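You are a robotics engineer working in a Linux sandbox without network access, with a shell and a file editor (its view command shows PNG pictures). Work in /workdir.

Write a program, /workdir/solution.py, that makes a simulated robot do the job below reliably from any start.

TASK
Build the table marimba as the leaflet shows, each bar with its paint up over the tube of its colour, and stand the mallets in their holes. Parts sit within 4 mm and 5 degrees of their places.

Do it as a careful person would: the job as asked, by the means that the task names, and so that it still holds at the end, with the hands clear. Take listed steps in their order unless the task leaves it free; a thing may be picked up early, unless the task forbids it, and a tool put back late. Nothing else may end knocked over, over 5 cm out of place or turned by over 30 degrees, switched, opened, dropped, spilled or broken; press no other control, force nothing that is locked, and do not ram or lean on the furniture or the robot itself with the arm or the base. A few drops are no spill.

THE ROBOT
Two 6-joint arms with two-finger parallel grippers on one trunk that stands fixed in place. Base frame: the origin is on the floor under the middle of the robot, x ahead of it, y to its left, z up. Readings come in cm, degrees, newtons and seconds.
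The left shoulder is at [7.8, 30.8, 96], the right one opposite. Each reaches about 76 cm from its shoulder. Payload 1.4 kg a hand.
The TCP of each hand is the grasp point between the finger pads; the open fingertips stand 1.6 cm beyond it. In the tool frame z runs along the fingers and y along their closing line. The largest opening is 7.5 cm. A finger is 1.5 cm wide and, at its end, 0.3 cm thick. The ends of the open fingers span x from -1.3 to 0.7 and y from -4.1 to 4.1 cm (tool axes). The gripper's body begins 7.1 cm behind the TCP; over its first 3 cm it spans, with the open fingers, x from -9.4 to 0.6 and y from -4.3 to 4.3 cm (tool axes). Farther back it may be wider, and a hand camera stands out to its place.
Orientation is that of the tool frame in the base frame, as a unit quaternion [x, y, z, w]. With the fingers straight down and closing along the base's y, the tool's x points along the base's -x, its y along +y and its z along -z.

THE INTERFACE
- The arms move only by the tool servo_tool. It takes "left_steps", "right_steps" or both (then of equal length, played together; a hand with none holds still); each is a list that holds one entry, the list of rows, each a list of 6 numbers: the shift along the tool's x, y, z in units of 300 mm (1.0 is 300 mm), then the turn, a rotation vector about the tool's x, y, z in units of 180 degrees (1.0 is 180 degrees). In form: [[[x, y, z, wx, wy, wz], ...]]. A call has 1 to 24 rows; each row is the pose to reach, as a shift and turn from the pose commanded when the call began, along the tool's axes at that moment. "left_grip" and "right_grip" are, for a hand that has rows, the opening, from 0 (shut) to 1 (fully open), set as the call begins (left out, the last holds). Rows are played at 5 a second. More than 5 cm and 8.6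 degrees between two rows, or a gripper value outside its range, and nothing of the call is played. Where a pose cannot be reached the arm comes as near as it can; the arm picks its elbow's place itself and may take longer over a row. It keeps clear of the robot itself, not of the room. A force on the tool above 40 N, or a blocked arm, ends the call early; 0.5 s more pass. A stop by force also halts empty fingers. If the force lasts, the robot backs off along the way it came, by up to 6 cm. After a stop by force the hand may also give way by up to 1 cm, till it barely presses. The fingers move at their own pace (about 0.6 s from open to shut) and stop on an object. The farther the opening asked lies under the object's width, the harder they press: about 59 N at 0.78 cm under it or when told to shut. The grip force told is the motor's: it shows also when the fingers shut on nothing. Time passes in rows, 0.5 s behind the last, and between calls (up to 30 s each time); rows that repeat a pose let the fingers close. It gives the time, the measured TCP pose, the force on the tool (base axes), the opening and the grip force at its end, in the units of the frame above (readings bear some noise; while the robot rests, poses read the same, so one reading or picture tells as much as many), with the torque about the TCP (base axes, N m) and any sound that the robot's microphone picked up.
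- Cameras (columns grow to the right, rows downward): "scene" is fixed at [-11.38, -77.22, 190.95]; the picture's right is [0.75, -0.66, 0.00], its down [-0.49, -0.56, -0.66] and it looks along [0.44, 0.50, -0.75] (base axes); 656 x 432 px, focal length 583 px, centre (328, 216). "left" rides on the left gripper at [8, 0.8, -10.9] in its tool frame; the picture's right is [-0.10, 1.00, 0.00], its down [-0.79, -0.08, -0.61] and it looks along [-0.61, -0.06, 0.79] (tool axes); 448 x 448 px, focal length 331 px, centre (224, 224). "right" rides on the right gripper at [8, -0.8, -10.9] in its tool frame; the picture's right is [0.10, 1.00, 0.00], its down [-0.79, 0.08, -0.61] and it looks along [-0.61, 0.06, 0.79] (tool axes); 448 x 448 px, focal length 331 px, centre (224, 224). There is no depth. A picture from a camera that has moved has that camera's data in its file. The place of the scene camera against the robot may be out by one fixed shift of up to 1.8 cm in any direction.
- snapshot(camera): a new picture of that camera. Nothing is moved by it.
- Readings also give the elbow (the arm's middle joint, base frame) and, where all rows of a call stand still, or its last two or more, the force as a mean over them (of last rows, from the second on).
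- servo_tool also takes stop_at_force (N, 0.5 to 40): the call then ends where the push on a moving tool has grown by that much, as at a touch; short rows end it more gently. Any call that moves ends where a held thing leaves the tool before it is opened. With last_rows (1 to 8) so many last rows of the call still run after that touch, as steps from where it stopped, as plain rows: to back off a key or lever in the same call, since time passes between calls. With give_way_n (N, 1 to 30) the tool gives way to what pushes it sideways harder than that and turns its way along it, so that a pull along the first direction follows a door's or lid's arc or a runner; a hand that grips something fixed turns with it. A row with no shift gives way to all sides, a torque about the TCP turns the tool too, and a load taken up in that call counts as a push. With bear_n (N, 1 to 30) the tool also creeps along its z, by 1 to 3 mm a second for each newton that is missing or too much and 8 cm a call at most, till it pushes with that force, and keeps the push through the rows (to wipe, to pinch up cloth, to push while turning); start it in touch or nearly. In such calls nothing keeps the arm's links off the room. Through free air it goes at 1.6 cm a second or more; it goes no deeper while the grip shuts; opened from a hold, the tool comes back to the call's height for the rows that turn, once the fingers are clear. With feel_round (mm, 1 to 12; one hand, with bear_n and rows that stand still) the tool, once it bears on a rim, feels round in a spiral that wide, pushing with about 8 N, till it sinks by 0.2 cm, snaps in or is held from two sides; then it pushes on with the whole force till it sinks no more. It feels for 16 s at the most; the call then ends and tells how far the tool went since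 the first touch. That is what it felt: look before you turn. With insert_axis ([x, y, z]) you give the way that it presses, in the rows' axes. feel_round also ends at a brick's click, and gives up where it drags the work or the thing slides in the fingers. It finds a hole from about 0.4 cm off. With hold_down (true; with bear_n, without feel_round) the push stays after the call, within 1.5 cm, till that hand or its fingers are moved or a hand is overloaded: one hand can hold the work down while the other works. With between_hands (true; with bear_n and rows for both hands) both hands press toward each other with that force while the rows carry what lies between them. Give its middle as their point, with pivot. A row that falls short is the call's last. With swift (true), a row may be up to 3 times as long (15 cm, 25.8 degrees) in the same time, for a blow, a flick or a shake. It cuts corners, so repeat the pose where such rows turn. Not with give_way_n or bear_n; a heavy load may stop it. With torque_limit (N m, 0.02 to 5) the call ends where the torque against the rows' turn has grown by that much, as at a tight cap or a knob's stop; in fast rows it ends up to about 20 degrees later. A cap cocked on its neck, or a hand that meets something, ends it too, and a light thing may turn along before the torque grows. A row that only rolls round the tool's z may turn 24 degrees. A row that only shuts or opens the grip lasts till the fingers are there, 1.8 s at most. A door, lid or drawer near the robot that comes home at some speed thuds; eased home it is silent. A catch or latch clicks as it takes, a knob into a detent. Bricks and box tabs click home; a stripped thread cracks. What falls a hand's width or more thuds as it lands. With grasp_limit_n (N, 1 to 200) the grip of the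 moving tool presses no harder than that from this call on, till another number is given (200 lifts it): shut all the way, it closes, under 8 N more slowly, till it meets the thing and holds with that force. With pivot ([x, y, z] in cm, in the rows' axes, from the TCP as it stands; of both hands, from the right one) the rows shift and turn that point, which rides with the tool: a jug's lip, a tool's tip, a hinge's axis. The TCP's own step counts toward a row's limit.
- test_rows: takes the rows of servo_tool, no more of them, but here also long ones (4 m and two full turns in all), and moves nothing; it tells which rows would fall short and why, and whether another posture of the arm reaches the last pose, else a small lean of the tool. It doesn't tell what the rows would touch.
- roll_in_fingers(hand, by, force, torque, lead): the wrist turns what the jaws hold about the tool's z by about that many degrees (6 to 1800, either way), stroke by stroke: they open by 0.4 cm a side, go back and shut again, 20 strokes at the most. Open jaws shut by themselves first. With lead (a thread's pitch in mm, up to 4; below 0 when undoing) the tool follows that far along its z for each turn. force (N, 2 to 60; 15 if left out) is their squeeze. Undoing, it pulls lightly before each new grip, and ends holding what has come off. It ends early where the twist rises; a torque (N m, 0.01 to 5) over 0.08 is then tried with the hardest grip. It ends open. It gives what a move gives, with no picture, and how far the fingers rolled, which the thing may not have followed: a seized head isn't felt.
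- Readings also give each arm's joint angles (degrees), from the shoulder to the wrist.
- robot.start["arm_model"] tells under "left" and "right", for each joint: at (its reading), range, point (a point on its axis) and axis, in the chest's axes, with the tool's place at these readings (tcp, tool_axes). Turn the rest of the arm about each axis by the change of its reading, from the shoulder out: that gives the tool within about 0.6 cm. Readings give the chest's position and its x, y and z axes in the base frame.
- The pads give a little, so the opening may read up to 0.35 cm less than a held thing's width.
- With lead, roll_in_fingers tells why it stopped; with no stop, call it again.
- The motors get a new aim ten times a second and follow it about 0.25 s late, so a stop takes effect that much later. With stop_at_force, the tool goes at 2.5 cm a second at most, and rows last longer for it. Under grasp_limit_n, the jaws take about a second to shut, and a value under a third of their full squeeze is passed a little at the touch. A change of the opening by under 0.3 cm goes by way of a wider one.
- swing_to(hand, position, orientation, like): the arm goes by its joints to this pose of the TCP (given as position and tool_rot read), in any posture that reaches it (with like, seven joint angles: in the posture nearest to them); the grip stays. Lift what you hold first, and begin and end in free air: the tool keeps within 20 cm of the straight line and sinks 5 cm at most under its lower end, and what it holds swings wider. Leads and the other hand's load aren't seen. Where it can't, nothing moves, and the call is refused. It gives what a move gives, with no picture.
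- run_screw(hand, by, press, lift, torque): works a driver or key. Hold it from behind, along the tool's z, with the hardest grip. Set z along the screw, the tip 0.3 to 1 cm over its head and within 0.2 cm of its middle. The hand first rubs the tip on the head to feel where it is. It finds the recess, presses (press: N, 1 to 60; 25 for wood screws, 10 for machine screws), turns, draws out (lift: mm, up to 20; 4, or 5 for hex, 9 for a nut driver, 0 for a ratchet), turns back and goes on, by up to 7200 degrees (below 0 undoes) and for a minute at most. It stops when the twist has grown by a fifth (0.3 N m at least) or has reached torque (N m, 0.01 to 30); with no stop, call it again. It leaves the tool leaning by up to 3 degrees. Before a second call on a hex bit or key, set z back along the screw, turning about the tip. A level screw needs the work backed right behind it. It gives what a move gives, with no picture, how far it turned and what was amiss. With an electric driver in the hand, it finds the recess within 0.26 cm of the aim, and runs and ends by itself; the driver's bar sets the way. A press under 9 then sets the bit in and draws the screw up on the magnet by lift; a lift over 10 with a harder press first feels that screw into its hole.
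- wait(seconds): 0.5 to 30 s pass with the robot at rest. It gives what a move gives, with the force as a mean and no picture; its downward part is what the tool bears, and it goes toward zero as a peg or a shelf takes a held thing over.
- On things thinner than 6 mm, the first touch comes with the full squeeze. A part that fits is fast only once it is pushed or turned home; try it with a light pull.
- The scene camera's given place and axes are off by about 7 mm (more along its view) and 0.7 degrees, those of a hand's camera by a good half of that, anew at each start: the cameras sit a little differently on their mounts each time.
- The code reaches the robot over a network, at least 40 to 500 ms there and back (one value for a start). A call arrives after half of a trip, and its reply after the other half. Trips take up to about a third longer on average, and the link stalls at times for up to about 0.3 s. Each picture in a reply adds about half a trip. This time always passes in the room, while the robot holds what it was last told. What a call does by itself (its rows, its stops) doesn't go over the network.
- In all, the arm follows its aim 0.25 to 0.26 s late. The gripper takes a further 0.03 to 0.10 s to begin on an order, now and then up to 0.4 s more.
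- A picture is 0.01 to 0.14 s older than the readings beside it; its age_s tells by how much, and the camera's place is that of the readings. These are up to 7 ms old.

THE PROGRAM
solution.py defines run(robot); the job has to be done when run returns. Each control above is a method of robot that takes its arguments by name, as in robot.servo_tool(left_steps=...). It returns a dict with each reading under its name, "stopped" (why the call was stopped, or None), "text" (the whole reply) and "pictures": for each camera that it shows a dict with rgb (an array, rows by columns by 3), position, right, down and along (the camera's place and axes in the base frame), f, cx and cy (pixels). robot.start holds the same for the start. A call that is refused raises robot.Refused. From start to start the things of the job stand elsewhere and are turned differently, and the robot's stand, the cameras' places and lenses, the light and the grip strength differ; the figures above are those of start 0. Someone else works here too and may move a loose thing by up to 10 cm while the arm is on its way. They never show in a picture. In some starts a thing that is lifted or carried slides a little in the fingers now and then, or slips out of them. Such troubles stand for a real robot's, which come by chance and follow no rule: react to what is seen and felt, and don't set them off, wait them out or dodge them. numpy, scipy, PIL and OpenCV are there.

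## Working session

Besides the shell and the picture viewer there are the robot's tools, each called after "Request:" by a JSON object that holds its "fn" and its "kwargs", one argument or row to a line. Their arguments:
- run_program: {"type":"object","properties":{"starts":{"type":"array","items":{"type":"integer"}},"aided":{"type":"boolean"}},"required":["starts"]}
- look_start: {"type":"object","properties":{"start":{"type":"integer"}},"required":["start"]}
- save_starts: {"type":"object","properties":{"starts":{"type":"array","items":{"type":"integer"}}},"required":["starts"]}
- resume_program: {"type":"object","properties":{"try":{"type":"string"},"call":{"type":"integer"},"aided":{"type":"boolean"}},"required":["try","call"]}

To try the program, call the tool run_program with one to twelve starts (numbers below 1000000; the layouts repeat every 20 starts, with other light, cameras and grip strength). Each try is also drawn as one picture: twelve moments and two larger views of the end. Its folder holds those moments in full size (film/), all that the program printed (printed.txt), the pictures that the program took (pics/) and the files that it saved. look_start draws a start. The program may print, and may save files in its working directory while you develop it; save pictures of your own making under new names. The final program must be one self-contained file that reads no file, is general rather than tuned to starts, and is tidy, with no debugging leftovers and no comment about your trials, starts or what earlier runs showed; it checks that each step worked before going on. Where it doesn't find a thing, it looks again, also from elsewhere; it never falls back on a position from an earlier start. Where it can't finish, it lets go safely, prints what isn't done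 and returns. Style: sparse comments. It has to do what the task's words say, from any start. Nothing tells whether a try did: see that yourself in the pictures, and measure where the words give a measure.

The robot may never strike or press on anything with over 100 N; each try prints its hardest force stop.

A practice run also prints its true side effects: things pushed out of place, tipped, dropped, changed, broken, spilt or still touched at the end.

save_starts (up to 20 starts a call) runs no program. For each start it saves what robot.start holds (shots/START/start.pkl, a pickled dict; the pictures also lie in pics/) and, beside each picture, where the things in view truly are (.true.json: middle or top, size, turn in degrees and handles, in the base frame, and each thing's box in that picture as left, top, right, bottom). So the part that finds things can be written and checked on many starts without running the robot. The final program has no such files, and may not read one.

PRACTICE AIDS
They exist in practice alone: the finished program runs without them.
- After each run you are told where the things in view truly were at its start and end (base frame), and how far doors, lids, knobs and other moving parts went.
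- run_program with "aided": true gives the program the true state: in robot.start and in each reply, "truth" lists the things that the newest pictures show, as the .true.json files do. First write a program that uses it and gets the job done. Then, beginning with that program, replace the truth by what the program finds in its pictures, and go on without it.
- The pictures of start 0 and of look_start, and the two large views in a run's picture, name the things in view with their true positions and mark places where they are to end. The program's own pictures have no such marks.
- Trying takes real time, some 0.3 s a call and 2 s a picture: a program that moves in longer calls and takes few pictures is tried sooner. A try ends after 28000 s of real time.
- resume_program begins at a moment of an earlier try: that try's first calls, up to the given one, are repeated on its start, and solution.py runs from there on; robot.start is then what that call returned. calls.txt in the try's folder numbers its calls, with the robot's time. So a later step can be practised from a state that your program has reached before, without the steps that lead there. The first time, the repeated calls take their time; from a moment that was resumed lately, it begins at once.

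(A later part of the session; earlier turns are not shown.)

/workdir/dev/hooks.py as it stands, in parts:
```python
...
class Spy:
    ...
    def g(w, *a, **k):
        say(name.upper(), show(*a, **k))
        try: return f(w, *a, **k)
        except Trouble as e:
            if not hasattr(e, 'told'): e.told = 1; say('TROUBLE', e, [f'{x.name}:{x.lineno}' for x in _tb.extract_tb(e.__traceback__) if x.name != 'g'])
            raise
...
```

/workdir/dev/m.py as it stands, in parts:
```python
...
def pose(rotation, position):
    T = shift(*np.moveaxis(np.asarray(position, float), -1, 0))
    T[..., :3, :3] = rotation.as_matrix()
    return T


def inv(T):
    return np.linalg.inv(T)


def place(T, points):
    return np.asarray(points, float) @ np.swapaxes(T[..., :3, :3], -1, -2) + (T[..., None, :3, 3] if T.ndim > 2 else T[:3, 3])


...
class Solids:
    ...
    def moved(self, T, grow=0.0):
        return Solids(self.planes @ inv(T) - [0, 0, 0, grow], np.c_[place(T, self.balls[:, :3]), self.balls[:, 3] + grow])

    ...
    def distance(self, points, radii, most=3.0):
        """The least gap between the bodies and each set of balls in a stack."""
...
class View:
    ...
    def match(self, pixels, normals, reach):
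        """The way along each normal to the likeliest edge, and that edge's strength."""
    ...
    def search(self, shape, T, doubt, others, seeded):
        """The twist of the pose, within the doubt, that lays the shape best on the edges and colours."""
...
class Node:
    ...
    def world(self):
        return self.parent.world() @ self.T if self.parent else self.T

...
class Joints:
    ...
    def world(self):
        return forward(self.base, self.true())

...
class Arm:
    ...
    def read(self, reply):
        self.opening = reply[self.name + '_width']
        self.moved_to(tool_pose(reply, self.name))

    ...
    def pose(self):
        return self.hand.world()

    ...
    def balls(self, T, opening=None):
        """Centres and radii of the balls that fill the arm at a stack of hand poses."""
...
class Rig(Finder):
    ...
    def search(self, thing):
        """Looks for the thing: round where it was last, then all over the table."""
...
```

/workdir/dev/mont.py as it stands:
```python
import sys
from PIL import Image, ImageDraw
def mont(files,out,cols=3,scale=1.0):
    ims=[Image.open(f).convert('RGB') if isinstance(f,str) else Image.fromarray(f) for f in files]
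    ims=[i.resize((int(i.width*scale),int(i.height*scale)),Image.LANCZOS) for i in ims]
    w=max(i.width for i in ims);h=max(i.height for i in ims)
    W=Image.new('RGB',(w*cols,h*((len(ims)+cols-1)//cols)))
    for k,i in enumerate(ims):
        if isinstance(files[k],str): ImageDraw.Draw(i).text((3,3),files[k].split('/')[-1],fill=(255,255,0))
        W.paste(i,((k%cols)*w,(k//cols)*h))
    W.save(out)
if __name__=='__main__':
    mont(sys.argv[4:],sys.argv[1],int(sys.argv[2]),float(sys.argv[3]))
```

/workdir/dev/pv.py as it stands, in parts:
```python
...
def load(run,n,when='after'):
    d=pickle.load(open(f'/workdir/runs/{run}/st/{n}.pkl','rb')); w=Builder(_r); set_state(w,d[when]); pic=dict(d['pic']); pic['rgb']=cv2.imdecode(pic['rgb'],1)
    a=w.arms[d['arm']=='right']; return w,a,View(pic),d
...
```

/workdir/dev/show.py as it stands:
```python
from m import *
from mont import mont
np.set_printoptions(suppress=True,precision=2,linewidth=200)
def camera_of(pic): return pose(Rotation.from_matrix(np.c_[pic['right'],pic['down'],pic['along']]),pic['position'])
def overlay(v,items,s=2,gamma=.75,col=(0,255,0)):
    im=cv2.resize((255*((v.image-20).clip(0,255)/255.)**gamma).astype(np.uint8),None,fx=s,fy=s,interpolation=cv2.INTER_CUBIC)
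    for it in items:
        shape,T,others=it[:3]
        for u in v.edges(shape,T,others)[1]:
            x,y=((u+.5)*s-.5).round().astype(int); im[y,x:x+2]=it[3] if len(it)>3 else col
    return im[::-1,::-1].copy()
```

```bash
cd /workdir/dev; awk -F'[][]' '{split($2,a," "); if (a[1]>=478 && a[1]<=760) print}' ../runs/034_start174/log.txt | grep -v " PIC \| mv \|CHECKPOINT" | cut -c1-200; awk -F'[][]' '{split($2,a," "); if (a[1]>=484 && a[1]<=493) print}' ../runs/034_start174/log.txt | grep " PIC \| mv " | cut -c1-200
```

```text
[481 t=1014] FIT_IN orange bar at [50.    7.91 74.17] left score 0.39 tilt 40 hold [-1.25  0.    1.78] goal [64.32  9.42 87.19] yaw -6
[492 t=1040] TROUBLE the orange bar is not between the fingers ['fit_in:1638', 'take:1541', 'inspect:1496', '<genexpr>:1496', 'inspect_hand:1500']
[492 t=1040] RECOVER 
[494 t=1043] SEARCH orange bar
[496 t=1048] LOCATE orange bar (array([50.57,  7.62, 74.17]), 0) 6.8 (np.int64(1), True)
[500 t=1059] LOCATE orange bar (array([50.55,  7.62, 74.17]), 0) 24.3 (np.int64(3), True)
[500 t=1059] FIT_IN orange bar at [50.55  7.62 74.17] left score 0.37 tilt 35 hold [-3.75  0.    1.83] goal [64.33  9.43 87.19] yaw -6
[511 t=1084] TROUBLE the orange bar is not between the fingers ['fit_in:1638', 'take:1541', 'inspect:1496', '<genexpr>:1496', 'inspect_hand:1500']
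[511 t=1084] RECOVER 
[513 t=1088] SEARCH orange bar
[515 t=1092] LOCATE orange bar (array([50.68,  7.61, 74.18]), 0) 7.0 (np.int64(1), True)
[519 t=1103] LOCATE orange bar (array([50.66,  7.61, 74.18]), 0) 24.6 (np.int64(3), True)
[519 t=1103] FIT_IN orange bar at [50.66  7.61 74.18] left score 0.32 tilt 30 hold [-6.25  0.    1.86] goal [64.32  9.43 87.19] yaw -6
[530 t=1126] TROUBLE no free way for the left arm ['fit_in:1639', 'carry:1614', 'travel:1235']
[530 t=1126] RECOVER 
[538 t=1162] SEARCH orange bar
[540 t=1167] FIT_IN orange bar at [50.64  7.63 74.15] left score 0.32 tilt 40 hold [-2.5   0.    1.78] goal [64.33  9.43 87.19] yaw -6
[552 t=1209]    >> stopped in row 10 (left hand): the held thing left the tool; the commanded pose is now the measured one
[552 t=1209] TROUBLE an arm was stopped on its way ['fit_in:1639', 'carry:1614', 'travel:1242', '_fo:2009', 'follow:1116']
[552 t=1209] RECOVER 
[554 t=1213] SEARCH orange bar
[556 t=1217] LOCATE orange bar (array([49.43,  6.11, 74.17]), 0) 8.1 (np.int64(1), True)
[560 t=1228] LOCATE orange bar (array([49.4 ,  6.1 , 74.17]), 0) 25.8 (np.int64(3), True)
[560 t=1228] FIT_IN orange bar at [49.4   6.1  74.17] left score 0.30 tilt 35 hold [-3.75  0.    1.83] goal [64.32  9.43 87.19] yaw -6
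[576 t=1278]   hover 1.0 [-0.22  0.13  3.07 -0.22  0.12  3.14]
[578 t=1281]   hover 0.65 [-0.12  0.05  2.41 -0.12  0.06  2.47]
[581 t=1285]   DOWN orange bar (0.0, 0.0) [-0.15 -0.06 -0.82 -0.15 -0.04 -0.72] [array([ 2.7, -1. ,  0. ])]
[582 t=1288]   DEEP [-0.04  0.07  0.98 -0.04  0.04  0.99] [array([ 0.4, -1.1, -0.3])]
[585 t=1291] RESULT orange bar [-0.17 -0.03  0.12 -0.15  0.34  0.24]
[585 t=1291] DRAG green bar at [77.74 35.71 74.13] yaw 94 score 0.07 n 10 push -1.3 tilt 61 q [ -1.  88.  23.   8. -13. -97.] -> [71.69 40.09] -166
[602 t=1329] SEARCH green bar
[604 t=1335] FIT_IN green bar at [70.73 40.23 74.18] left score 0.35 tilt 40 hold [-5.    0.    1.78] goal [63.43  0.69 87.19] yaw -6
[619 t=1366]   hover 1.0 [ 0.01 -0.25  3.36  0.01 -0.22  3.31]
[621 t=1369]   hover 0.65 [ 0.27 -0.33  3.3   0.28 -0.3   3.14]
[623 t=1372]   hover 0.45 [ 0.49 -0.34  3.22  0.49 -0.33  2.97]
[625 t=1374]   hover 0.45 [ 0.48 -0.32  3.25  0.48 -0.3   3.01]
[628 t=1380]   DOWN green bar (0.0, 0.0) [ 1.08 -0.61  0.91  1.1  -0.6   0.27] [array([-0.4, -0.6,  2.6])]
[630 t=1385]   WIGGLE green bar (0.0, 0.0) [ 0.57 -0.54  0.93  0.58 -0.51  0.53] [array([ 2.4, -2.1,  1.7])]
[632 t=1388]   hover 1.0 [ 0.09 -0.2   3.15  0.09 -0.18  3.06]
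[634 t=1390]   hover 0.65 [ 0.08 -0.18  3.12  0.08 -0.14  3.07]
[636 t=1392]   hover 0.45 [ 0.56 -0.25  2.95  0.56 -0.25  2.71]
[638 t=1395]   hover 0.45 [ 0.48 -0.2   2.95  0.48 -0.21  2.73]
[641 t=1400]   DOWN green bar (-0.15, 0.01) [ 0.58 -0.31  0.52  0.58 -0.31  0.16] [array([-0.3, -0.6,  3.3])]
[643 t=1405]   WIGGLE green bar (-0.15, 0.01) [-0.06 -0.26  0.25 -0.06 -0.24  0.13] [array([ 2.2, -2.5,  3.2])]
[645 t=1408]   hover 1.0 [-0.52 -0.3   2.39 -0.52 -0.21  2.53]
[647 t=1410]   hover 0.65 [-0.5  -0.25  2.33 -0.49 -0.17  2.48]
[649 t=1413]   hover 0.45 [-0.35 -0.2   2.26 -0.34 -0.14  2.39]
[651 t=1415]   hover 0.45 [-0.32 -0.16  2.12 -0.32 -0.1   2.22]
[654 t=1419]   DOWN green bar (0.12, 0.29) [ 0.06  0.08 -0.31  0.06  0.1  -0.34] [array([ 1., -1.,  2.])]
[656 t=1424]   WIGGLE green bar (0.12, 0.29) [ 0.01  0.09 -0.34  0.01  0.09 -0.35] [array([ 2.6, -1.7,  1.1])]
[658 t=1427]   hover 1.0 [-0.4   0.57  2.08 -0.4   0.52  2.28]
[660 t=1430]   hover 0.65 [-0.42  0.36  2.12 -0.42  0.3   2.32]
[662 t=1432]   hover 0.45 [-0.47  0.31  2.08 -0.47  0.25  2.27]
[664 t=1434]   hover 0.45 [-0.47  0.25  2.08 -0.46  0.22  2.27]
[667 t=1439]   DOWN green bar (0.08, -0.31) [-0.05 -0.05 -0.44 -0.05 -0.11 -0.39] [array([-1. ,  1.3,  1.1])]
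[669 t=1444]   WIGGLE green bar (0.08, -0.31) [ 0.03 -0.04 -0.56  0.03 -0.08 -0.54] [array([ 1.1, -1.2,  1. ])]
[670 t=1446]   DEEP [ 0.17 -0.01  1.46  0.17 -0.04  1.38] [array([ 0.8, -0.6,  0.2])]
[673 t=1449] RESULT green bar [ 0.07  0.01  0.71  1.36 -2.93 -0.52]
[677 t=1456] LOCATE green bar (array([63.5 ,  0.72, 88.  ]), 12) 17.4 (np.int64(3), np.False_)
[677 t=1456] FIT_IN green bar at [63.5   0.72 88.  ] left score 0.29 tilt 50 hold [0.   0.   1.65] goal [63.46  0.66 87.19] yaw 174
[687 t=1480] TROUBLE the green bar is not between the fingers ['fit_in:1638', 'take:1541', 'inspect:1496', '<genexpr>:1496', 'inspect_hand:1500']
[687 t=1480] RECOVER 
[689 t=1483] SEARCH green bar
[691 t=1487] LOCATE green bar False 2 (0, False)
[693 t=1492] LOCATE green bar (array([63.47,  0.76, 87.31]), 0) 7.1 (np.int64(2), False)
[697 t=1502] LOCATE green bar False 2 (0, False)
[699 t=1508] LOCATE green bar False 2 (0, False)
[702 t=1520] LOCATE green bar (array([64.85, 19.55, 82.55]), 135) 2.6 (np.int64(1), np.False_)
[707 t=1535] LOCATE green bar (array([63.51,  0.82, 87.32]), 1) 3.8 (np.int64(1), np.False_)
[710 t=1546] LOCATE green bar (array([ 57.5 , -13.79,  77.73]), 44) 3.2 (np.int64(1), np.False_)
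[714 t=1559] LOCATE green bar (array([ 57.52, -13.98,  77.6 ]), 53) 5.1 (np.int64(2), np.False_)
[714 t=1559] TROUBLE no way to mount the green bar
[714 t=1559] RECOVER 
[716 t=1571] SEARCH green bar
[718 t=1575] LOCATE green bar (array([63.45,  0.66, 87.35]), 0) 4.5 (np.int64(1), False)
[722 t=1585] LOCATE green bar (array([63.46,  0.73, 87.33]), 0) 21.2 (np.int64(3), False)
[722 t=1585] FIT_IN white bar at [ 41.89 -27.91  74.24] right score 0.87 tilt 40 hold [0.   0.   1.78] goal [ 61.62 -16.81  87.21] yaw -6
[737 t=1621]   hover 1.0 [-0.09 -0.07  2.93 -0.09 -0.09  2.98]
[739 t=1623]   hover 0.65 [ 0.   -0.13  2.74  0.   -0.11  2.73]
[742 t=1628]   DOWN white bar (0.0, 0.0) [-0.13 -0.07 -0.75 -0.13 -0.1  -0.68] [array([-0.9,  0.3, -0.3])]
[743 t=1630]   DEEP [-0.01  0.05  0.88 -0.01  0.04  0.87] [array([ 2. , -0.3, -1.2])]
[746 t=1633] RESULT white bar [-0.18  0.02  0.12  0.04  0.45  0.2 ]
[746 t=1633] FIT_IN blue bar at [ 46.06 -10.14  74.21] right score 0.81 tilt 35 hold [ 5.   -0.    1.83] goal [62.55 -8.08 87.21] yaw 174
[484 t=1026] PIC 190 left at [49.6   6.91 80.83] corr [ 0.1  -0.1  -0.18  0.4  -0.24  0.03] 0.3s +frame 257 e0.82 c0.4/1.0/10 s4 | +orange bar 113 e0.92 c0.9/1.0/10 s0 | +rail 24 e0.69 c0.0/0.0/0 s0 |
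[485 t=1029] mv left n=3 to [49.37  6.88 78.14] err [ 0.06 -0.25  0.5 ] dq [-0.22 -0.86  0.49 -0.37  0.06  0.1 ] last [-0.04  0.64  0.58 -1.08 -0.08  0.1 ] F [-0.6 -0.5  2. ] w 5.3 
[486 t=1029] PIC 191 left at [49.47  6.77 78.63] corr [-0.17  0.04  0.11 -0.05 -0.09 -0.04] 0.2s +frame 188 e0.87 c0.3/0.8/9 s2 | +orange bar 140 e0.90 c0.9/1.0/13 s5 | -yellow tube 14 e0.57 c0.7/0.0/
[487 t=1031] mv left n=3 to [49.32  6.82 76.85] err [-0.1   0.23  0.91] dq [-0.28 -0.61 -0.48  2.03  1.3   1.19] last [-0.01  0.62  0.02 -0.43 -0.03 -0.03] F [-5.8  2.4  3.4] w 5.25 
[488 t=1031] PIC 192 left at [49.22  6.99 77.77] corr [-0.01 -0.03 -0.03 -0.   -0.07 -0.08] 0.2s +frame 160 e0.91 c0.6/0.7/6 s0 | +orange bar 141 e0.92 c0.9/1.0/14 s0 | -yellow tube 14 e0.74 c-0.2/0.0
[489 t=1034] mv left n=5 to [49.32  6.82 75.95] err [0.02 0.27 1.62] dq [-0.31 -1.22 -0.81  2.86  1.79  1.24] last [ 0.05  0.25  0.1  -0.47 -0.18 -0.18] F [-5.8  2.1  6. ] w 5.22 
[490 t=1036] mv left n=3 to [49.32  6.82 75.95] err [0.15 0.39 1.46] dq [-0.31 -1.12 -0.43  2.28  2.41  1.56] last [ 0.09  0.38  0.21 -0.83 -0.53 -0.36] F [-7.6  2.7  8. ] w 5.22 
[492 t=1040] mv left n=4 to [49.54  6.95 78.92] err [ 0.21 -0.1  -0.76] dq [ 0.17  0.84 -0.01 -1.37 -0.34 -0.62] last [ 0.   -0.33 -0.3   0.63  0.    0.  ] F [ 0.4 -0.2 -1.1] w 0.0 
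```

View /workdir/runs/034_start174/film.png

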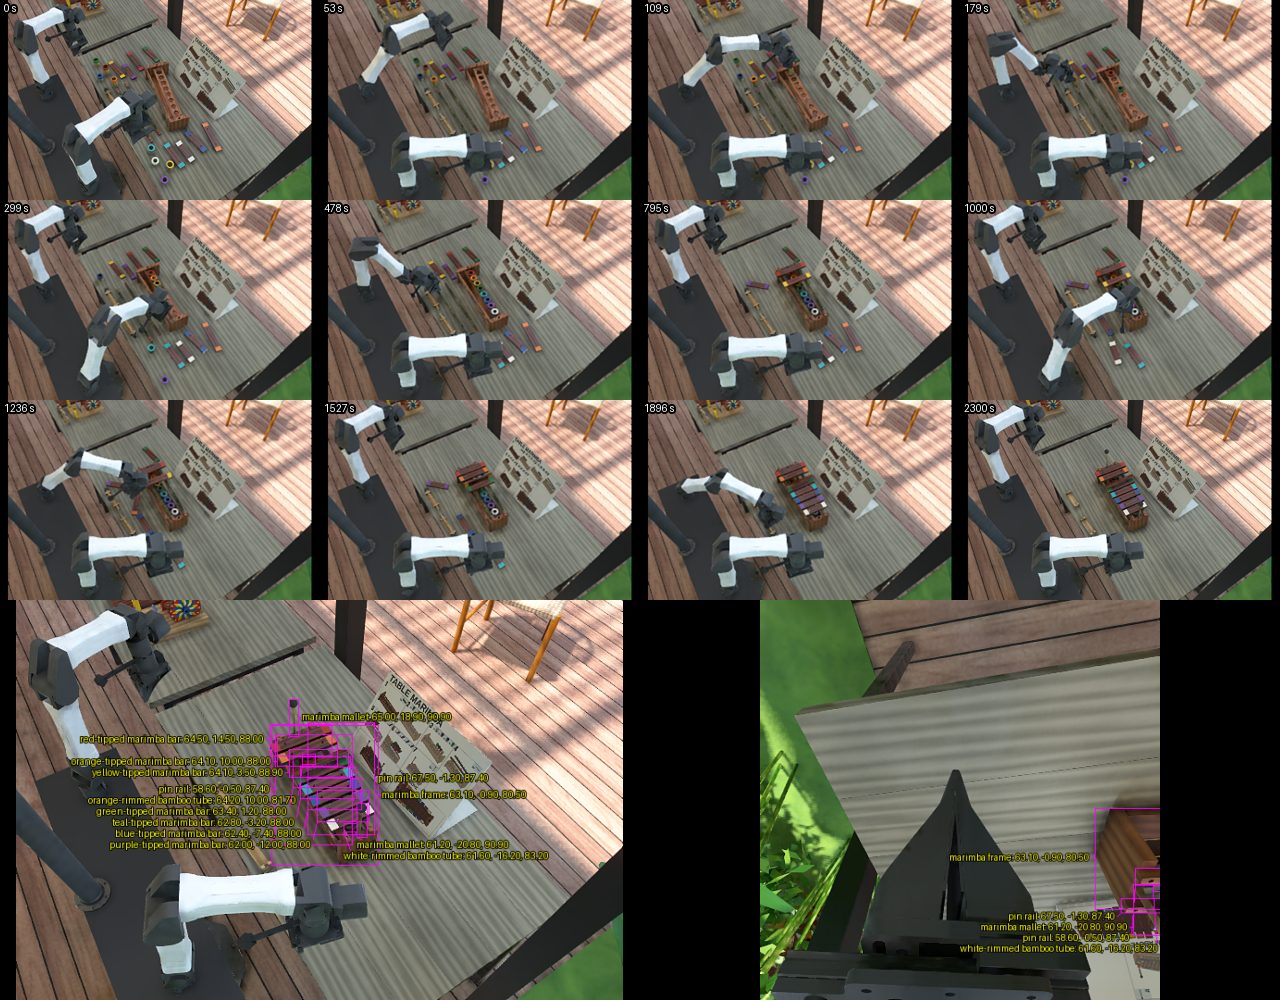

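```bash
cd /workdir/dev; grep " PIC " ../runs/034_start174/log.txt | awk -F'[][]' '{split($2,a," "); if (a[1]>=480 && a[1]<=700) print}' | python -c "
import sys,re
for l in sys.stdin:
    m=re.match(r'\[(\d+) .*PIC (\d+) (\w+) at (\[.*?\])',l); y=re.search(r'[+-]yellow bar [^|]*',l); print(m[1],m[2],m[3][0],m[4],y[0].strip() if y else '')
" | awk 'NF>6 || NR%3==0' | cut -c1-90; cat pv.py | head -20
```

```text
486 191 l [49.47  6.77 78.63] 
496 193 l [43.54 11.62 99.05] -yellow bar 89 e0.31 c-0.2/-0.3/13 s0
498 194 l [46.72  6.46 83.64] 
505 197 l [48.51  4.47 78.27] 
515 199 l [43.83 11.61 98.83] -yellow bar 88 e0.31 c-0.4/-0.5/12 s0
517 200 l [46.77  6.53 83.5 ] 
524 203 l [47.85  2.35 78.06] 
533 206 l [47.56  2.13 77.46] 
542 209 l [49.51  5.46 80.77] 
546 211 l [49.19  5.74 77.9 ] 
551 212 l [49.5   5.43 76.91] 
560 215 l [47.49  9.88 84.28] 
567 218 l [46.94  3.36 76.33] 
574 220 l [60.35  9.93 92.4 ] -yellow bar 108 e0.19 c0.3/0.0/9 s0
576 221 l [60.47  9.94 91.94] -yellow bar 112 e0.22 c0.5/0.3/8 s0
578 222 l [60.57  9.86 91.28] -yellow bar 105 e0.22 c0.0/-0.2/10 s2
581 223 l [60.54  9.75 90.09] -yellow bar 125 e0.25 c-0.5/-0.5/10 s2
585 224 l [59.3   9.79 92.54] -yellow bar 203 e0.31 c0.0/-0.0/13 s0
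604 227 l [62.07 38.99 83.19] 
610 230 l [66.15 37.77 76.59] 
617 232 l [57.92  1.31 92.68] -yellow bar 182 e0.33 c0.7/0.3/13 s3
619 233 l [58.3   0.97 92.1 ] -yellow bar 188 e0.22 c0.5/0.2/13 s1
621 234 l [58.53  0.87 91.93] -yellow bar 193 e0.20 c0.4/0.1/14 s1
623 235 l [58.72  0.82 91.75] -yellow bar 193 e0.20 c0.2/-0.1/14 s0
625 236 l [58.72  0.85 91.8 ] -yellow bar 192 e0.23 c0.3/-0.1/14 s1
628 237 l [59.25  0.52 91.05] -yellow bar 178 e0.20 c0.4/0.2/14 s2
630 238 l [58.78  0.64 91.33] -yellow bar 183 e0.21 c0.3/-0.2/14 s0
632 239 l [58.24  1.01 91.86] -yellow bar 183 e0.18 c0.3/-0.2/13 s0
634 240 l [58.24  1.05 91.87] -yellow bar 183 e0.24 c0.4/-0.0/13 s1
636 241 l [58.68  0.9  91.5 ] -yellow bar 186 e0.23 c0.2/-0.2/13 s0
638 242 l [58.61  0.95 91.53] -yellow bar 185 e0.24 c0.2/-0.1/13 s1
641 243 l [58.83  0.82 90.96] -yellow bar 172 e0.25 c-0.1/-0.3/13 s5
643 244 l [58.25  0.94 90.94] -yellow bar 168 e0.27 c-0.6/-0.8/13 s3
645 245 l [57.98  1.27 91.34] -yellow bar 167 e0.22 c-0.2/-0.6/13 s2
647 246 l [58.01  1.3  91.29] -yellow bar 164 e0.25 c-0.2/-0.5/13 s0
649 247 l [58.16  1.31 91.2 ] -yellow bar 163 e0.21 c-0.4/-0.7/12 s1
651 248 l [58.18  1.35 91.03] -yellow bar 159 e0.23 c-0.4/-0.7/12 s0
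654 249 l [58.43  1.24 90.48] -yellow bar 153 e0.28 c-0.9/-1.0/11 s0
656 250 l [58.39  1.23 90.47] -yellow bar 152 e0.32 c-1.0/-1.0/11 s0
658 251 l [58.1   1.33 91.09] -yellow bar 156 e0.24 c-0.2/-0.7/11 s1
660 252 l [58.05  1.13 91.14] -yellow bar 162 e0.22 c-0.3/-0.6/11 s3
662 253 l [58.    1.09 91.08] -yellow bar 161 e0.24 c-0.4/-0.6/11 s1
664 254 l [58.    1.06 91.08] -yellow bar 165 e0.19 c-0.1/-0.7/13 s2
667 255 l [58.29  1.   90.43] -yellow bar 155 e0.27 c-0.9/-1.0/11 s1
669 256 l [58.38  1.02 90.29] -yellow bar 154 e0.32 c-0.9/-1.0/11 s1
673 257 l [56.94  1.33 92.4 ] -yellow bar 182 e0.28 c-0.2/-0.6/11 s4
675 258 l [55.03  0.64 94.21] -yellow bar 195 e0.23 c-0.1/-0.8/16 s3
677 259 l [57.36  6.45 94.56] -yellow bar 238 e0.39 c-0.5/-1.0/16 s2
679 260 l [63.33  0.42 94.35] -yellow bar 85 e0.26 c0.1/-1.0/9 s14
681 261 l [63.01  0.59 91.39] -yellow bar 157 e0.15 c-0.5/-1.0/12 s1
683 262 l [63.25  0.61 90.44] -yellow bar 151 e0.17 c-0.5/-0.6/13 s0
691 263 l [53.69  6.29 93.82] -yellow bar 178 e0.37 c-0.8/-1.0/16 s1
693 264 l [44.86  0.57 97.05] -yellow bar 124 e0.41 c-0.5/-1.0/16 s0
695 265 l [55.02  0.77 93.94] -yellow bar 191 e0.39 c-0.5/-1.0/16 s1
697 266 l [58.87  7.9  93.91] -yellow bar 203 e0.28 c-0.9/-1.0/16 s4
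699 267 l [53.72 17.06 97.21] -yellow bar 131 e0.30 c-0.7/-1.0/16 s0
"""pv.py RUN n n n [-r]: overlays of logged pictures (-r: digest again with the current code)"""
import sys,pickle,time,glob
exec(open('/workdir/dev/m.py').read()); exec(open('/workdir/dev/hooks.py').read()); DEV['offline']=True
from mont import mont
from show import overlay
class R: pass
_r=R(); _r.start=pickle.load(open('/workdir/shots/0/start.pkl','rb'))
import builtins
def say(*a): print(*a)
def load(run,n,when='after'):
    d=pickle.load(open(f'/workdir/runs/{run}/st/{n}.pkl','rb')); w=Builder(_r); set_state(w,d[when]); pic=dict(d['pic']); pic['rgb']=cv2.imdecode(pic['rgb'],1)
    a=w.arms[d['arm']=='right']; return w,a,View(pic),d
def picture(run,n,redo=False,s=2):
    w,a,v,d=load(run,n,'before' if redo else 'after')
    if redo:
        t0=time.time(); seen=w.digest(a,v,[w.things[i] for i in d['wanted']]); print(n,f'{time.time()-t0:.1f}s',fits_text(w,v,seen))
    else: seen=[(w.things+w.rail_ends)[i] for i in d['seen']]; a.fingers_seen=99; w.find_fingers(a,v)
    eye=inv(a.camera.world())
    im=overlay(v,[(t.shape,eye@t.world(),w.blinds(a,v,t),(0,255,0) if t in seen else (255,0,255)) for t in w.known()],s)
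    cv2.putText(im,f'{run} {n}',(5,20),0,.6,(255,255,0),1); return im
```

```bash
cd /workdir/dev; python pv.py 034_start174 188 190 192 193 220 232 >/dev/null 2>&1; grep " PIC 18[0-9]\| PIC 19[0-2]" ../runs/034_start174/log.txt | grep -o "PIC [0-9]* \w*\|[+-]yellow bar [^|]*" | tr '\n' ' '; awk -F'[][]' '{split($2,a," "); if (a[1]>=464 && a[1]<=484) print}' ../runs/034_start174/log.txt | grep " mv \|SET_DOWN" | cut -c1-200
```

```text
PIC 180 right PIC 181 right PIC 182 right -yellow bar 9 e0.85 c0.0/0.0/0 s1 PIC 183 right PIC 184 right PIC 185 right PIC 186 right PIC 187 right PIC 188 right PIC 189 right PIC 190 left PIC 191 left PIC 192 left [464 t=973] mv right n=3 to [ 63.74 -37.31  78.2 ] err [-0.01 -0.1  -0.03] dq [-0.07  0.12 -0.22  0.19 -0.09  0.18] last [ 0.02  0.49  0.88 -1.46 -0.03  0.07] F [0.7 0.  0.2] w 5.3 
[466 t=976] mv right n=3 to [ 63.72 -37.31  76.91] err [-0.02  0.05 -0.06] dq [ 0.01  0.18 -0.24  0.2   0.1  -0.05] last [ 0.03  0.27  0.36 -0.69  0.05 -0.07] F [ 0.1 -1.1  0. ] w 5.3 
[468 t=978] mv right n=3 to [ 63.72 -37.31  76.01] err [ 0.02  0.08 -0.11] dq [ 0.07  0.41 -0.6   0.39  0.06  0.04] last [-0.    0.19  0.24 -0.49 -0.01 -0.01] F [ 0.6 -0.2  0.9] w 5.3 
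[470 t=982] mv right n=4 to [ 63.8  -37.2   77.84] err [-0.27  0.1  -0.41] dq [ 0.03  0.44 -0.14  0.51  0.02 -0.17] last [ 0.   -0.33 -0.28  0.61  0.    0.  ] F [-0.2 -0.7 -1.8] w 3.5 
[473 t=1005] mv right n=41 to [46.99  2.75 77.71] err [-0.11 -0.45 -0.39] dq [-0.26  0.17  0.36  0.22 -0.24 -0.04] last [-0.04  0.68  0.31 -1.53  0.09 -0.16] F [-0.3  0.7 -0.1] w 3.5 
[476 t=1008] mv right n=2 to [46.94  2.7  76.48] err [-0.25 -0.28 -0.32] dq [ 0.01  0.04  0.46  0.19 -0.3   0.11] last [-0.01  0.61  0.06 -1.23  0.49 -0.2 ] F [ 0.  -0.2 -0.2] w 3.5 
[478 t=1011] mv right n=3 to [46.93  2.69 75.77] err [-0.03 -0.01  0.13] dq [-0.04 -0.23  0.09  0.13  0.14 -0.02] last [ 0.01  0.28 -0.1  -0.42  0.09 -0.07] F [-1.1 -1.2  0.5] w 3.5 
[480 t=1014] mv right n=3 to [46.36  1.53 78.51] err [0.17 0.19 0.28] dq [ 0.08 -0.17 -0.18 -0.22 -0.06 -0.14] last [-0.23 -1.63  1.05  0.63  0.13  0.2 ] F [ 0.4  1.  -0.3] w 4.4 
[482 t=1021] mv right n=22 to [ 30.26 -41.93 100.08] err [ 0.04 -0.    0.08] dq [ 0.04 -0.27  0.07 -0.2   0.03  0.17] last [-0.59 -0.35 -0.03  0.71 -0.14 -0.11] F [ 0.3 -0.2 -0.9] w 4.4 
[483 t=1026] mv left n=20 to [49.38  6.85 80.95] err [ 0.25  0.31 -0.17] dq [ 0.46  0.08  0.24 -0.62  0.02 -0.55] last [ 0.01  0.61  0.18 -0.8   0.   -0.02] F [-0.8 -0.4  0.2] w 5.3 
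```

View /workdir/tmp/a.png

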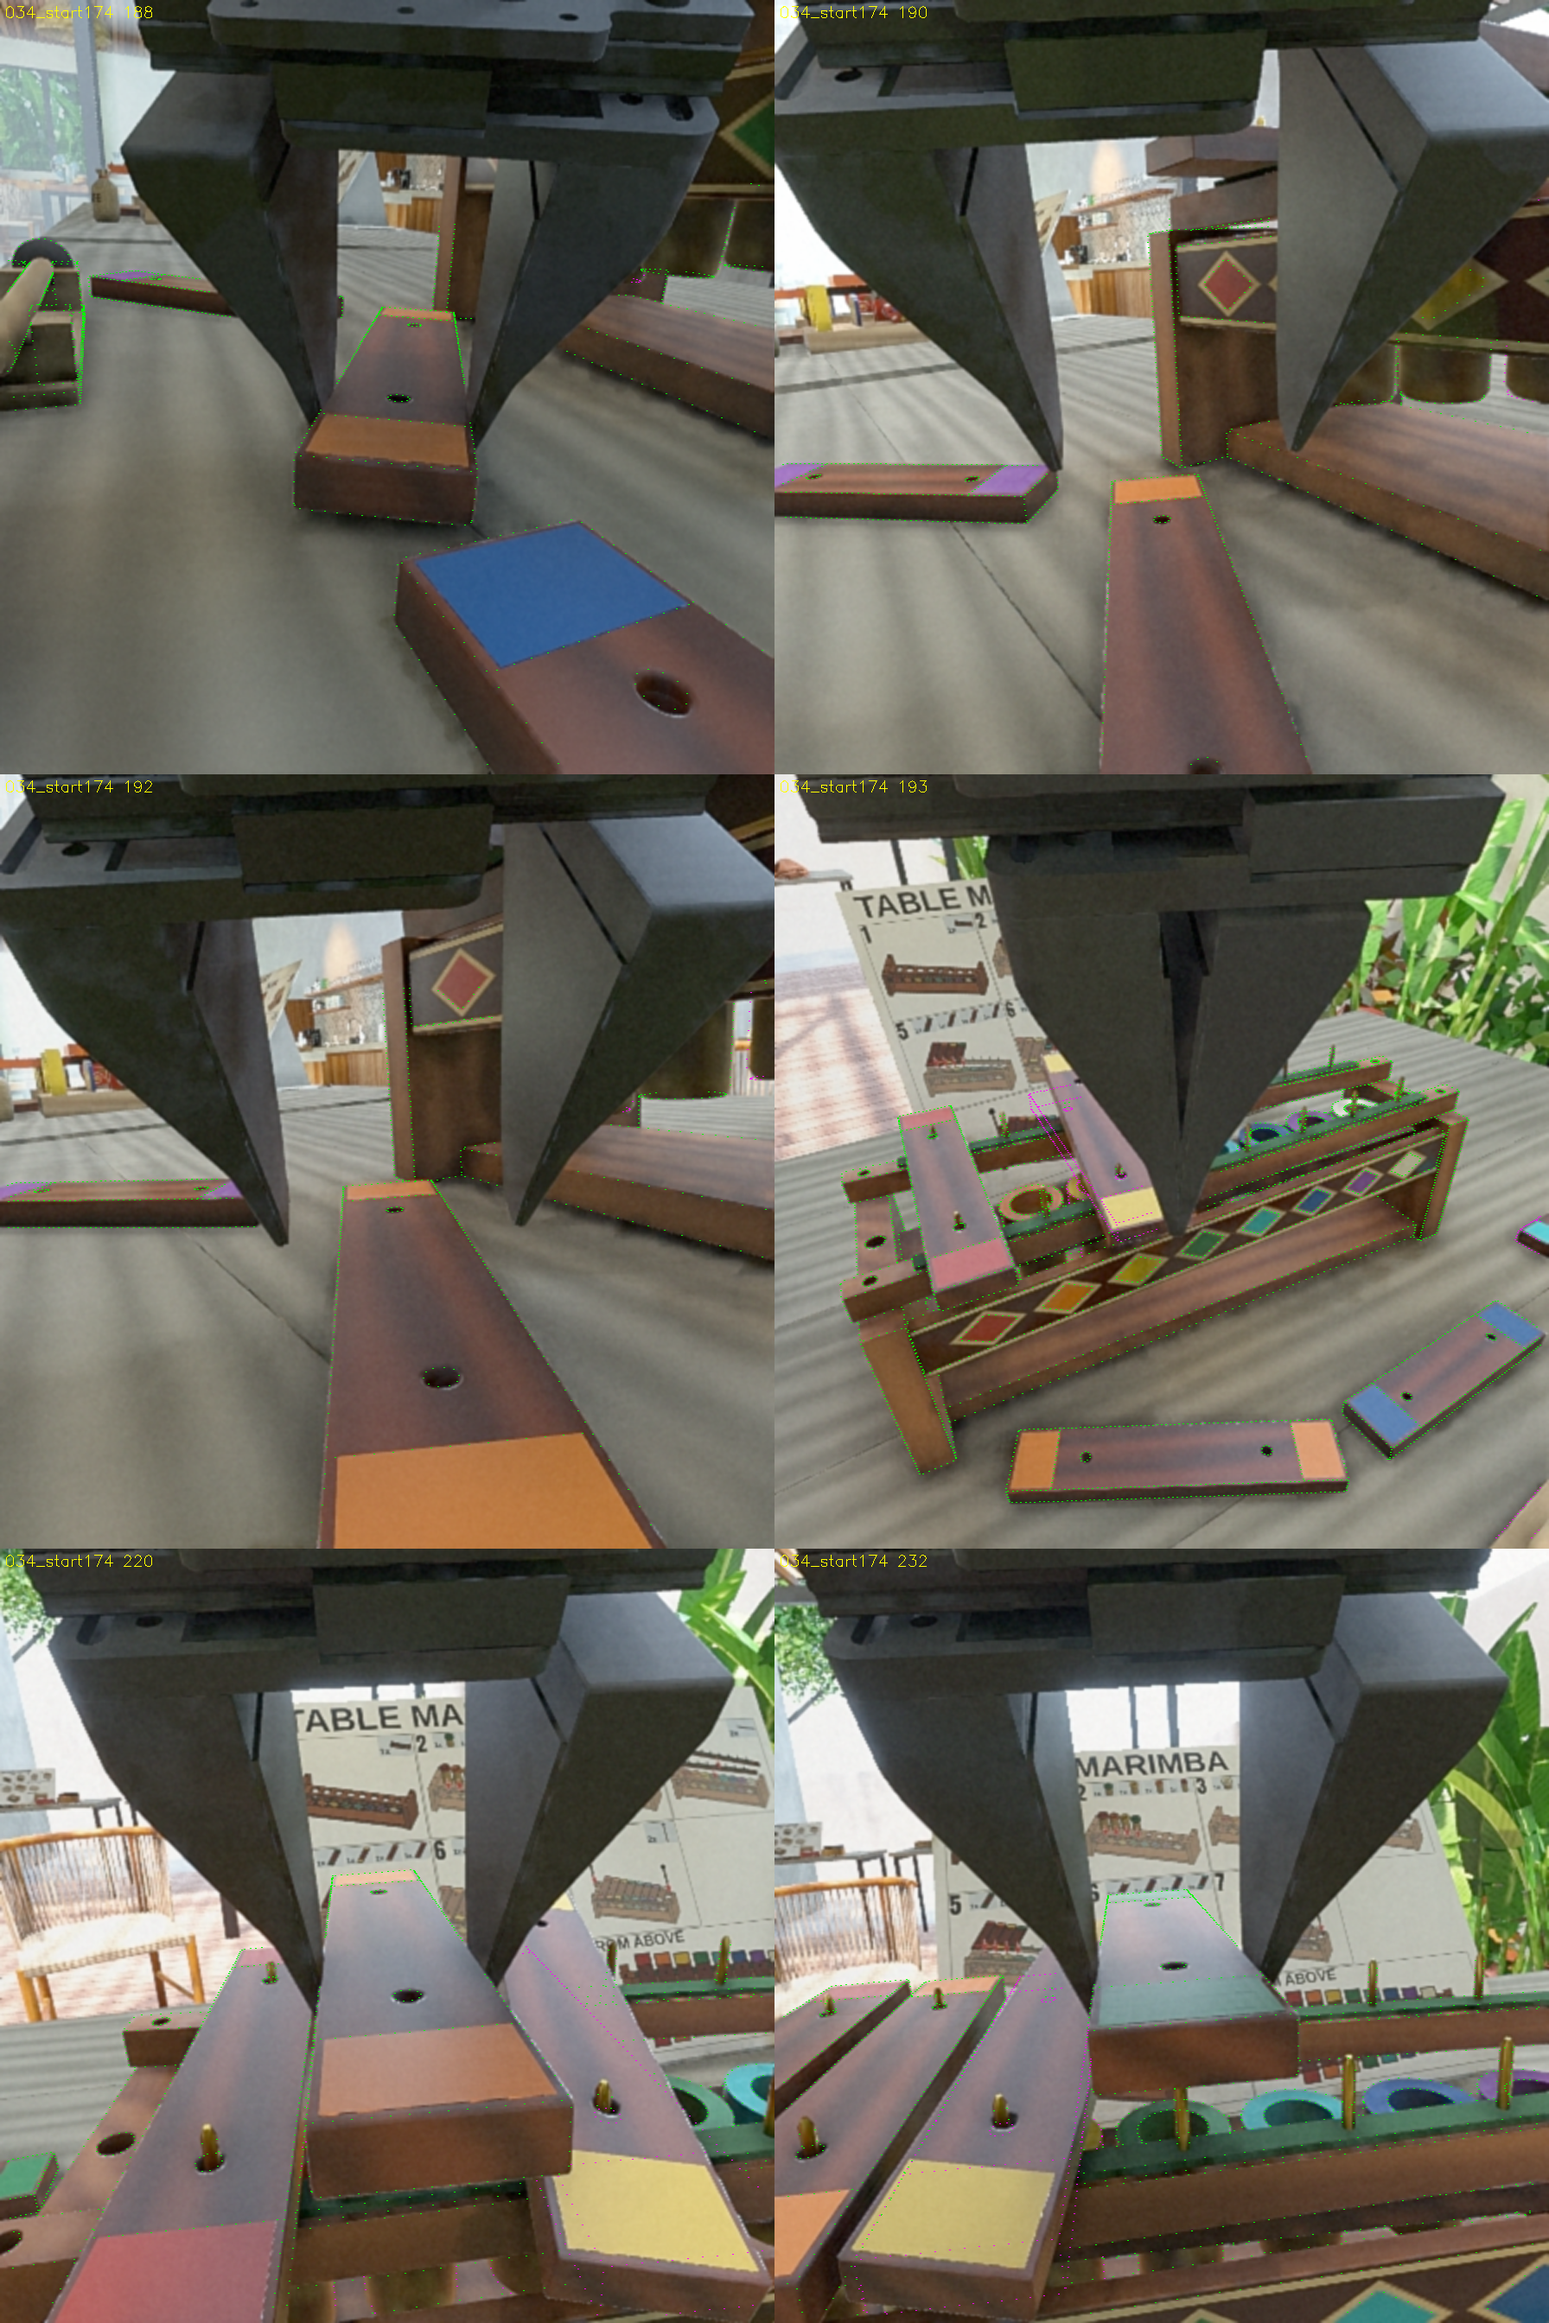

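```bash
cd /workdir/dev; cat > q17.py <<'EOF'
exec(open('/workdir/dev/pv.py').read().split("def picture")[0])
for n in (191,192,197,198,203,204,211,212,217,218):
    w,a,v,d=load('034_start174',n); T=a.pose()
    out=[]
    for b in (w.bars[0],w.bars[2]):
        P=place(inv(T)@b.world(),b.shape.skin); P=P[np.argsort(abs(P[:,1]))[:4]]
        c,r=a.balls(T[None]); g=np.array([b.shape.fences.moved(b.world()).distance(c[:,k:k+1],r[k])[0] for k in range(len(r))]); k=g.argmin()
        out.append(f'{b.name} gap {g[k]:.2f} ball {place(inv(T),c[0,k]).round(1)} r{r[k]} corners {P[[0,1,3]].round(1).tolist()}')
    print(n,d['calls'],T[:3,3].round(1),*out,sep='\n   ')
EOF
python q17.py; awk -F'[][]' '{split($2,a," "); if (a[1]>=504 && a[1]<=511 || a[1]>=523 && a[1]<=529 || a[1]>=545 && a[1]<=550|| a[1]>=565 && a[1]<=569) print}' ../runs/034_start174/log.txt | grep " mv " | sed 's/dq.*F/F/' | cut -c1-130
```

```text
191
   486
   [49.5  6.8 78.6]
   red bar gap 3.00 ball [ 0.8  4.9 -5.5] r0.0 corners [[-14.4, -0.4, 0.7], [-15.2, -0.4, -0.2], [-12.7, -1.8, -2.3]]
   yellow bar gap 0.44 ball [-7.5 -4.8 -5.5] r0.0 corners [[-8.4, -4.6, -4.2], [-9.2, -4.7, -5.1], [-6.7, -6.1, -7.1]]
192
   488
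   [49.2  7.  77.8]
   red bar gap 3.00 ball [ 0.8  4.9 -5.5] r0.0 corners [[-14.9, -0.7, 0.3], [-15.7, -0.7, -0.6], [-13.3, -2.1, -2.7]]
   yellow bar gap 0.72 ball [-7.5 -4.8 -5.5] r0.0 corners [[-9.0, -4.9, -4.8], [-9.8, -4.9, -5.6], [-7.4, -6.3, -7.8]]
197
   505
   [48.5  4.5 78.3]
   red bar gap 3.00 ball [ 0.8  4.9 -5.5] r0.0 corners [[-17.3, 0.3, -0.2], [-16.6, 0.3, 0.7], [-14.7, -1.2, -2.1]]
   yellow bar gap 0.76 ball [-7.5 -4.8 -5.5] r0.0 corners [[-10.4, -4.1, -3.7], [-11.0, -4.1, -4.7], [-8.4, -5.6, -6.5]]
198
   507
   [48.5  4.6 77.9]
   red bar gap 3.00 ball [ 0.8  4.9 -5.5] r0.0 corners [[-17.4, 0.1, -0.5], [-16.8, 0.1, 0.5], [-14.8, -1.3, -2.3]]
   yellow bar gap 0.82 ball [-7.5 -4.8 -5.5] r0.0 corners [[-10.5, -4.2, -4.0], [-11.2, -4.2, -4.9], [-8.6, -5.7, -6.8]]
203
   524
   [47.8  2.4 78.1]
   red bar gap 3.00 ball [ 0.8  4.9 -5.5] r0.0 corners [[-19.2, 0.6, -1.1], [-18.6, 0.6, -0.1], [-16.4, -0.9, -2.7]]
   yellow bar gap 1.12 ball [-7.9 -2.9 -7.8] r1.9 corners [[-11.9, -3.8, -3.9], [-12.5, -3.8, -4.9], [-9.7, -5.2, -6.5]]
204
   526
   [47.4  2.1 76.4]
   red bar gap 3.00 ball [ 0.8  4.9 -5.5] r0.0 corners [[-20.3, 0.5, -2.3], [-19.8, 0.5, -1.3], [-17.6, -1.0, -3.9]]
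   yellow bar gap 1.43 ball [-7.9 -2.9 -7.8] r1.9 corners [[-13.1, -3.9, -5.1], [-13.6, -3.9, -6.1], [-10.9, -5.4, -7.7]]
211
   546
   [49.2  5.7 77.9]
   red bar gap 3.00 ball [ 0.8  4.9 -5.5] r0.0 corners [[-16.4, 0.0, 0.1], [-15.6, 0.0, 1.0], [-14.0, -1.4, -2.0]]
   yellow bar gap 0.62 ball [-7.5 -4.8 -5.5] r0.0 corners [[-9.8, -4.3, -4.0], [-10.5, -4.3, -4.9], [-8.1, -5.8, -7.0]]
212
   551
   [49.5  5.4 76.9]
   red bar gap 3.00 ball [ 0.8  4.  -5.5] r0.0 corners [[-17.1, 0.6, -0.9], [-16.4, 0.6, 0.0], [-14.6, -0.9, -2.9]]
   yellow bar gap 0.57 ball [-7.9 -2.9 -7.8] r1.9 corners [[-10.4, -3.8, -4.8], [-11.2, -3.8, -5.7], [-8.7, -5.3, -7.8]]
217
   565
   [47.   3.  78.1]
   red bar gap 3.00 ball [ 0.8  4.9 -5.5] r0.0 corners [[-15.9, -0.3, -0.3], [-16.6, -0.3, -1.2], [-18.4, 1.5, 1.4]]
   yellow bar gap 2.06 ball [-7.5 -4.8 -5.5] r0.0 corners [[-12.5, -3.7, -2.6], [-13.2, -3.8, -3.5], [-10.7, -5.6, -5.3]]
218
   567
   [46.9  3.4 76.3]
   red bar gap 3.00 ball [ 0.8  4.9 -5.5] r0.0 corners [[-17.3, -0.6, -2.8], [-16.7, -0.6, -1.8], [-19.8, 1.2, -1.0]]
   yellow bar gap 2.26 ball [-7.5 -4.8 -5.5] r0.0 corners [[-13.9, -3.9, -5.2], [-13.3, -4.0, -4.2], [-10.8, -5.8, -6.0]]
[504 t=1073] mv left n=3 to [48.66  4.46 78.21] err [-0.14 -0.04  0.03] F [-0.8  0.2  2.6] w 5.28 
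[506 t=1076] mv left n=3 to [48.63  4.43 76.91] err [-0.11  0.18  0.98] F [-4.9 -0.8  5. ] w 5.25 
[508 t=1079] mv left n=5 to [48.62  4.41 76.02] err [-0.01  0.13  1.72] F [-5.8  1.   6.5] w 5.22 
[509 t=1080] mv left n=3 to [48.62  4.41 76.02] err [0.07 0.25 1.56] F [-8.3  1.9  7.7] w 5.22 
[511 t=1084] mv left n=3 to [48.62  4.45 78.98] err [-0.    0.08 -0.96] F [-0.8  1.3 -0.7] w 0.0 
[523 t=1117] mv left n=3 to [47.57  2.3  78.24] err [ 0.14 -0.12 -0.19] F [ 0.7 -0.6  0.7] w 5.3 
[525 t=1120] mv left n=3 to [47.54  2.28 76.93] err [-0.13 -0.05 -0.45] F [-0.5  1.2  0.1] w 5.3 
[527 t=1122] mv left n=2 to [47.53  2.27 76.04] err [ 0.05 -0.08 -0.09] F [ 0.6 -0.4 -0.1] w 5.3 
[529 t=1126] mv left n=4 to [47.54  2.24 77.89] err [ 0.05  0.02 -0.07] F [ 0.7  0.2 -0.4] w 3.5 
[545 t=1179] mv left n=3 to [49.35  5.51 76.84] err [-0.15  0.33  1.05] F [-3.6  0.3  4.1] w 5.25 
[547 t=1182] mv left n=5 to [49.36  5.52 75.94] err [-0.1   0.39  1.81] F [-7.5  1.8  5.8] w 5.2 
[548 t=1183] mv left n=3 to [49.36  5.52 75.94] err [-0.18  0.25 -0.13] F [-2.7 -0.5  4.1] w 5.25 
[550 t=1187] mv left n=4 to [49.37  5.61 77.8 ] err [ 0.06 -0.17 -0.77] F [-0.3 -0.1 -1.4] w 3.48 
[566 t=1245] mv left n=3 to [47.1   3.1  76.93] err [-0.24  0.26 -0.57] F [-2.5  2.3  0. ] w 5.28 
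[568 t=1247] mv left n=2 to [47.1   3.11 76.03] err [-0.09  0.18 -0.16] F [-0.5  0.7  0.3] w 5.28 
```

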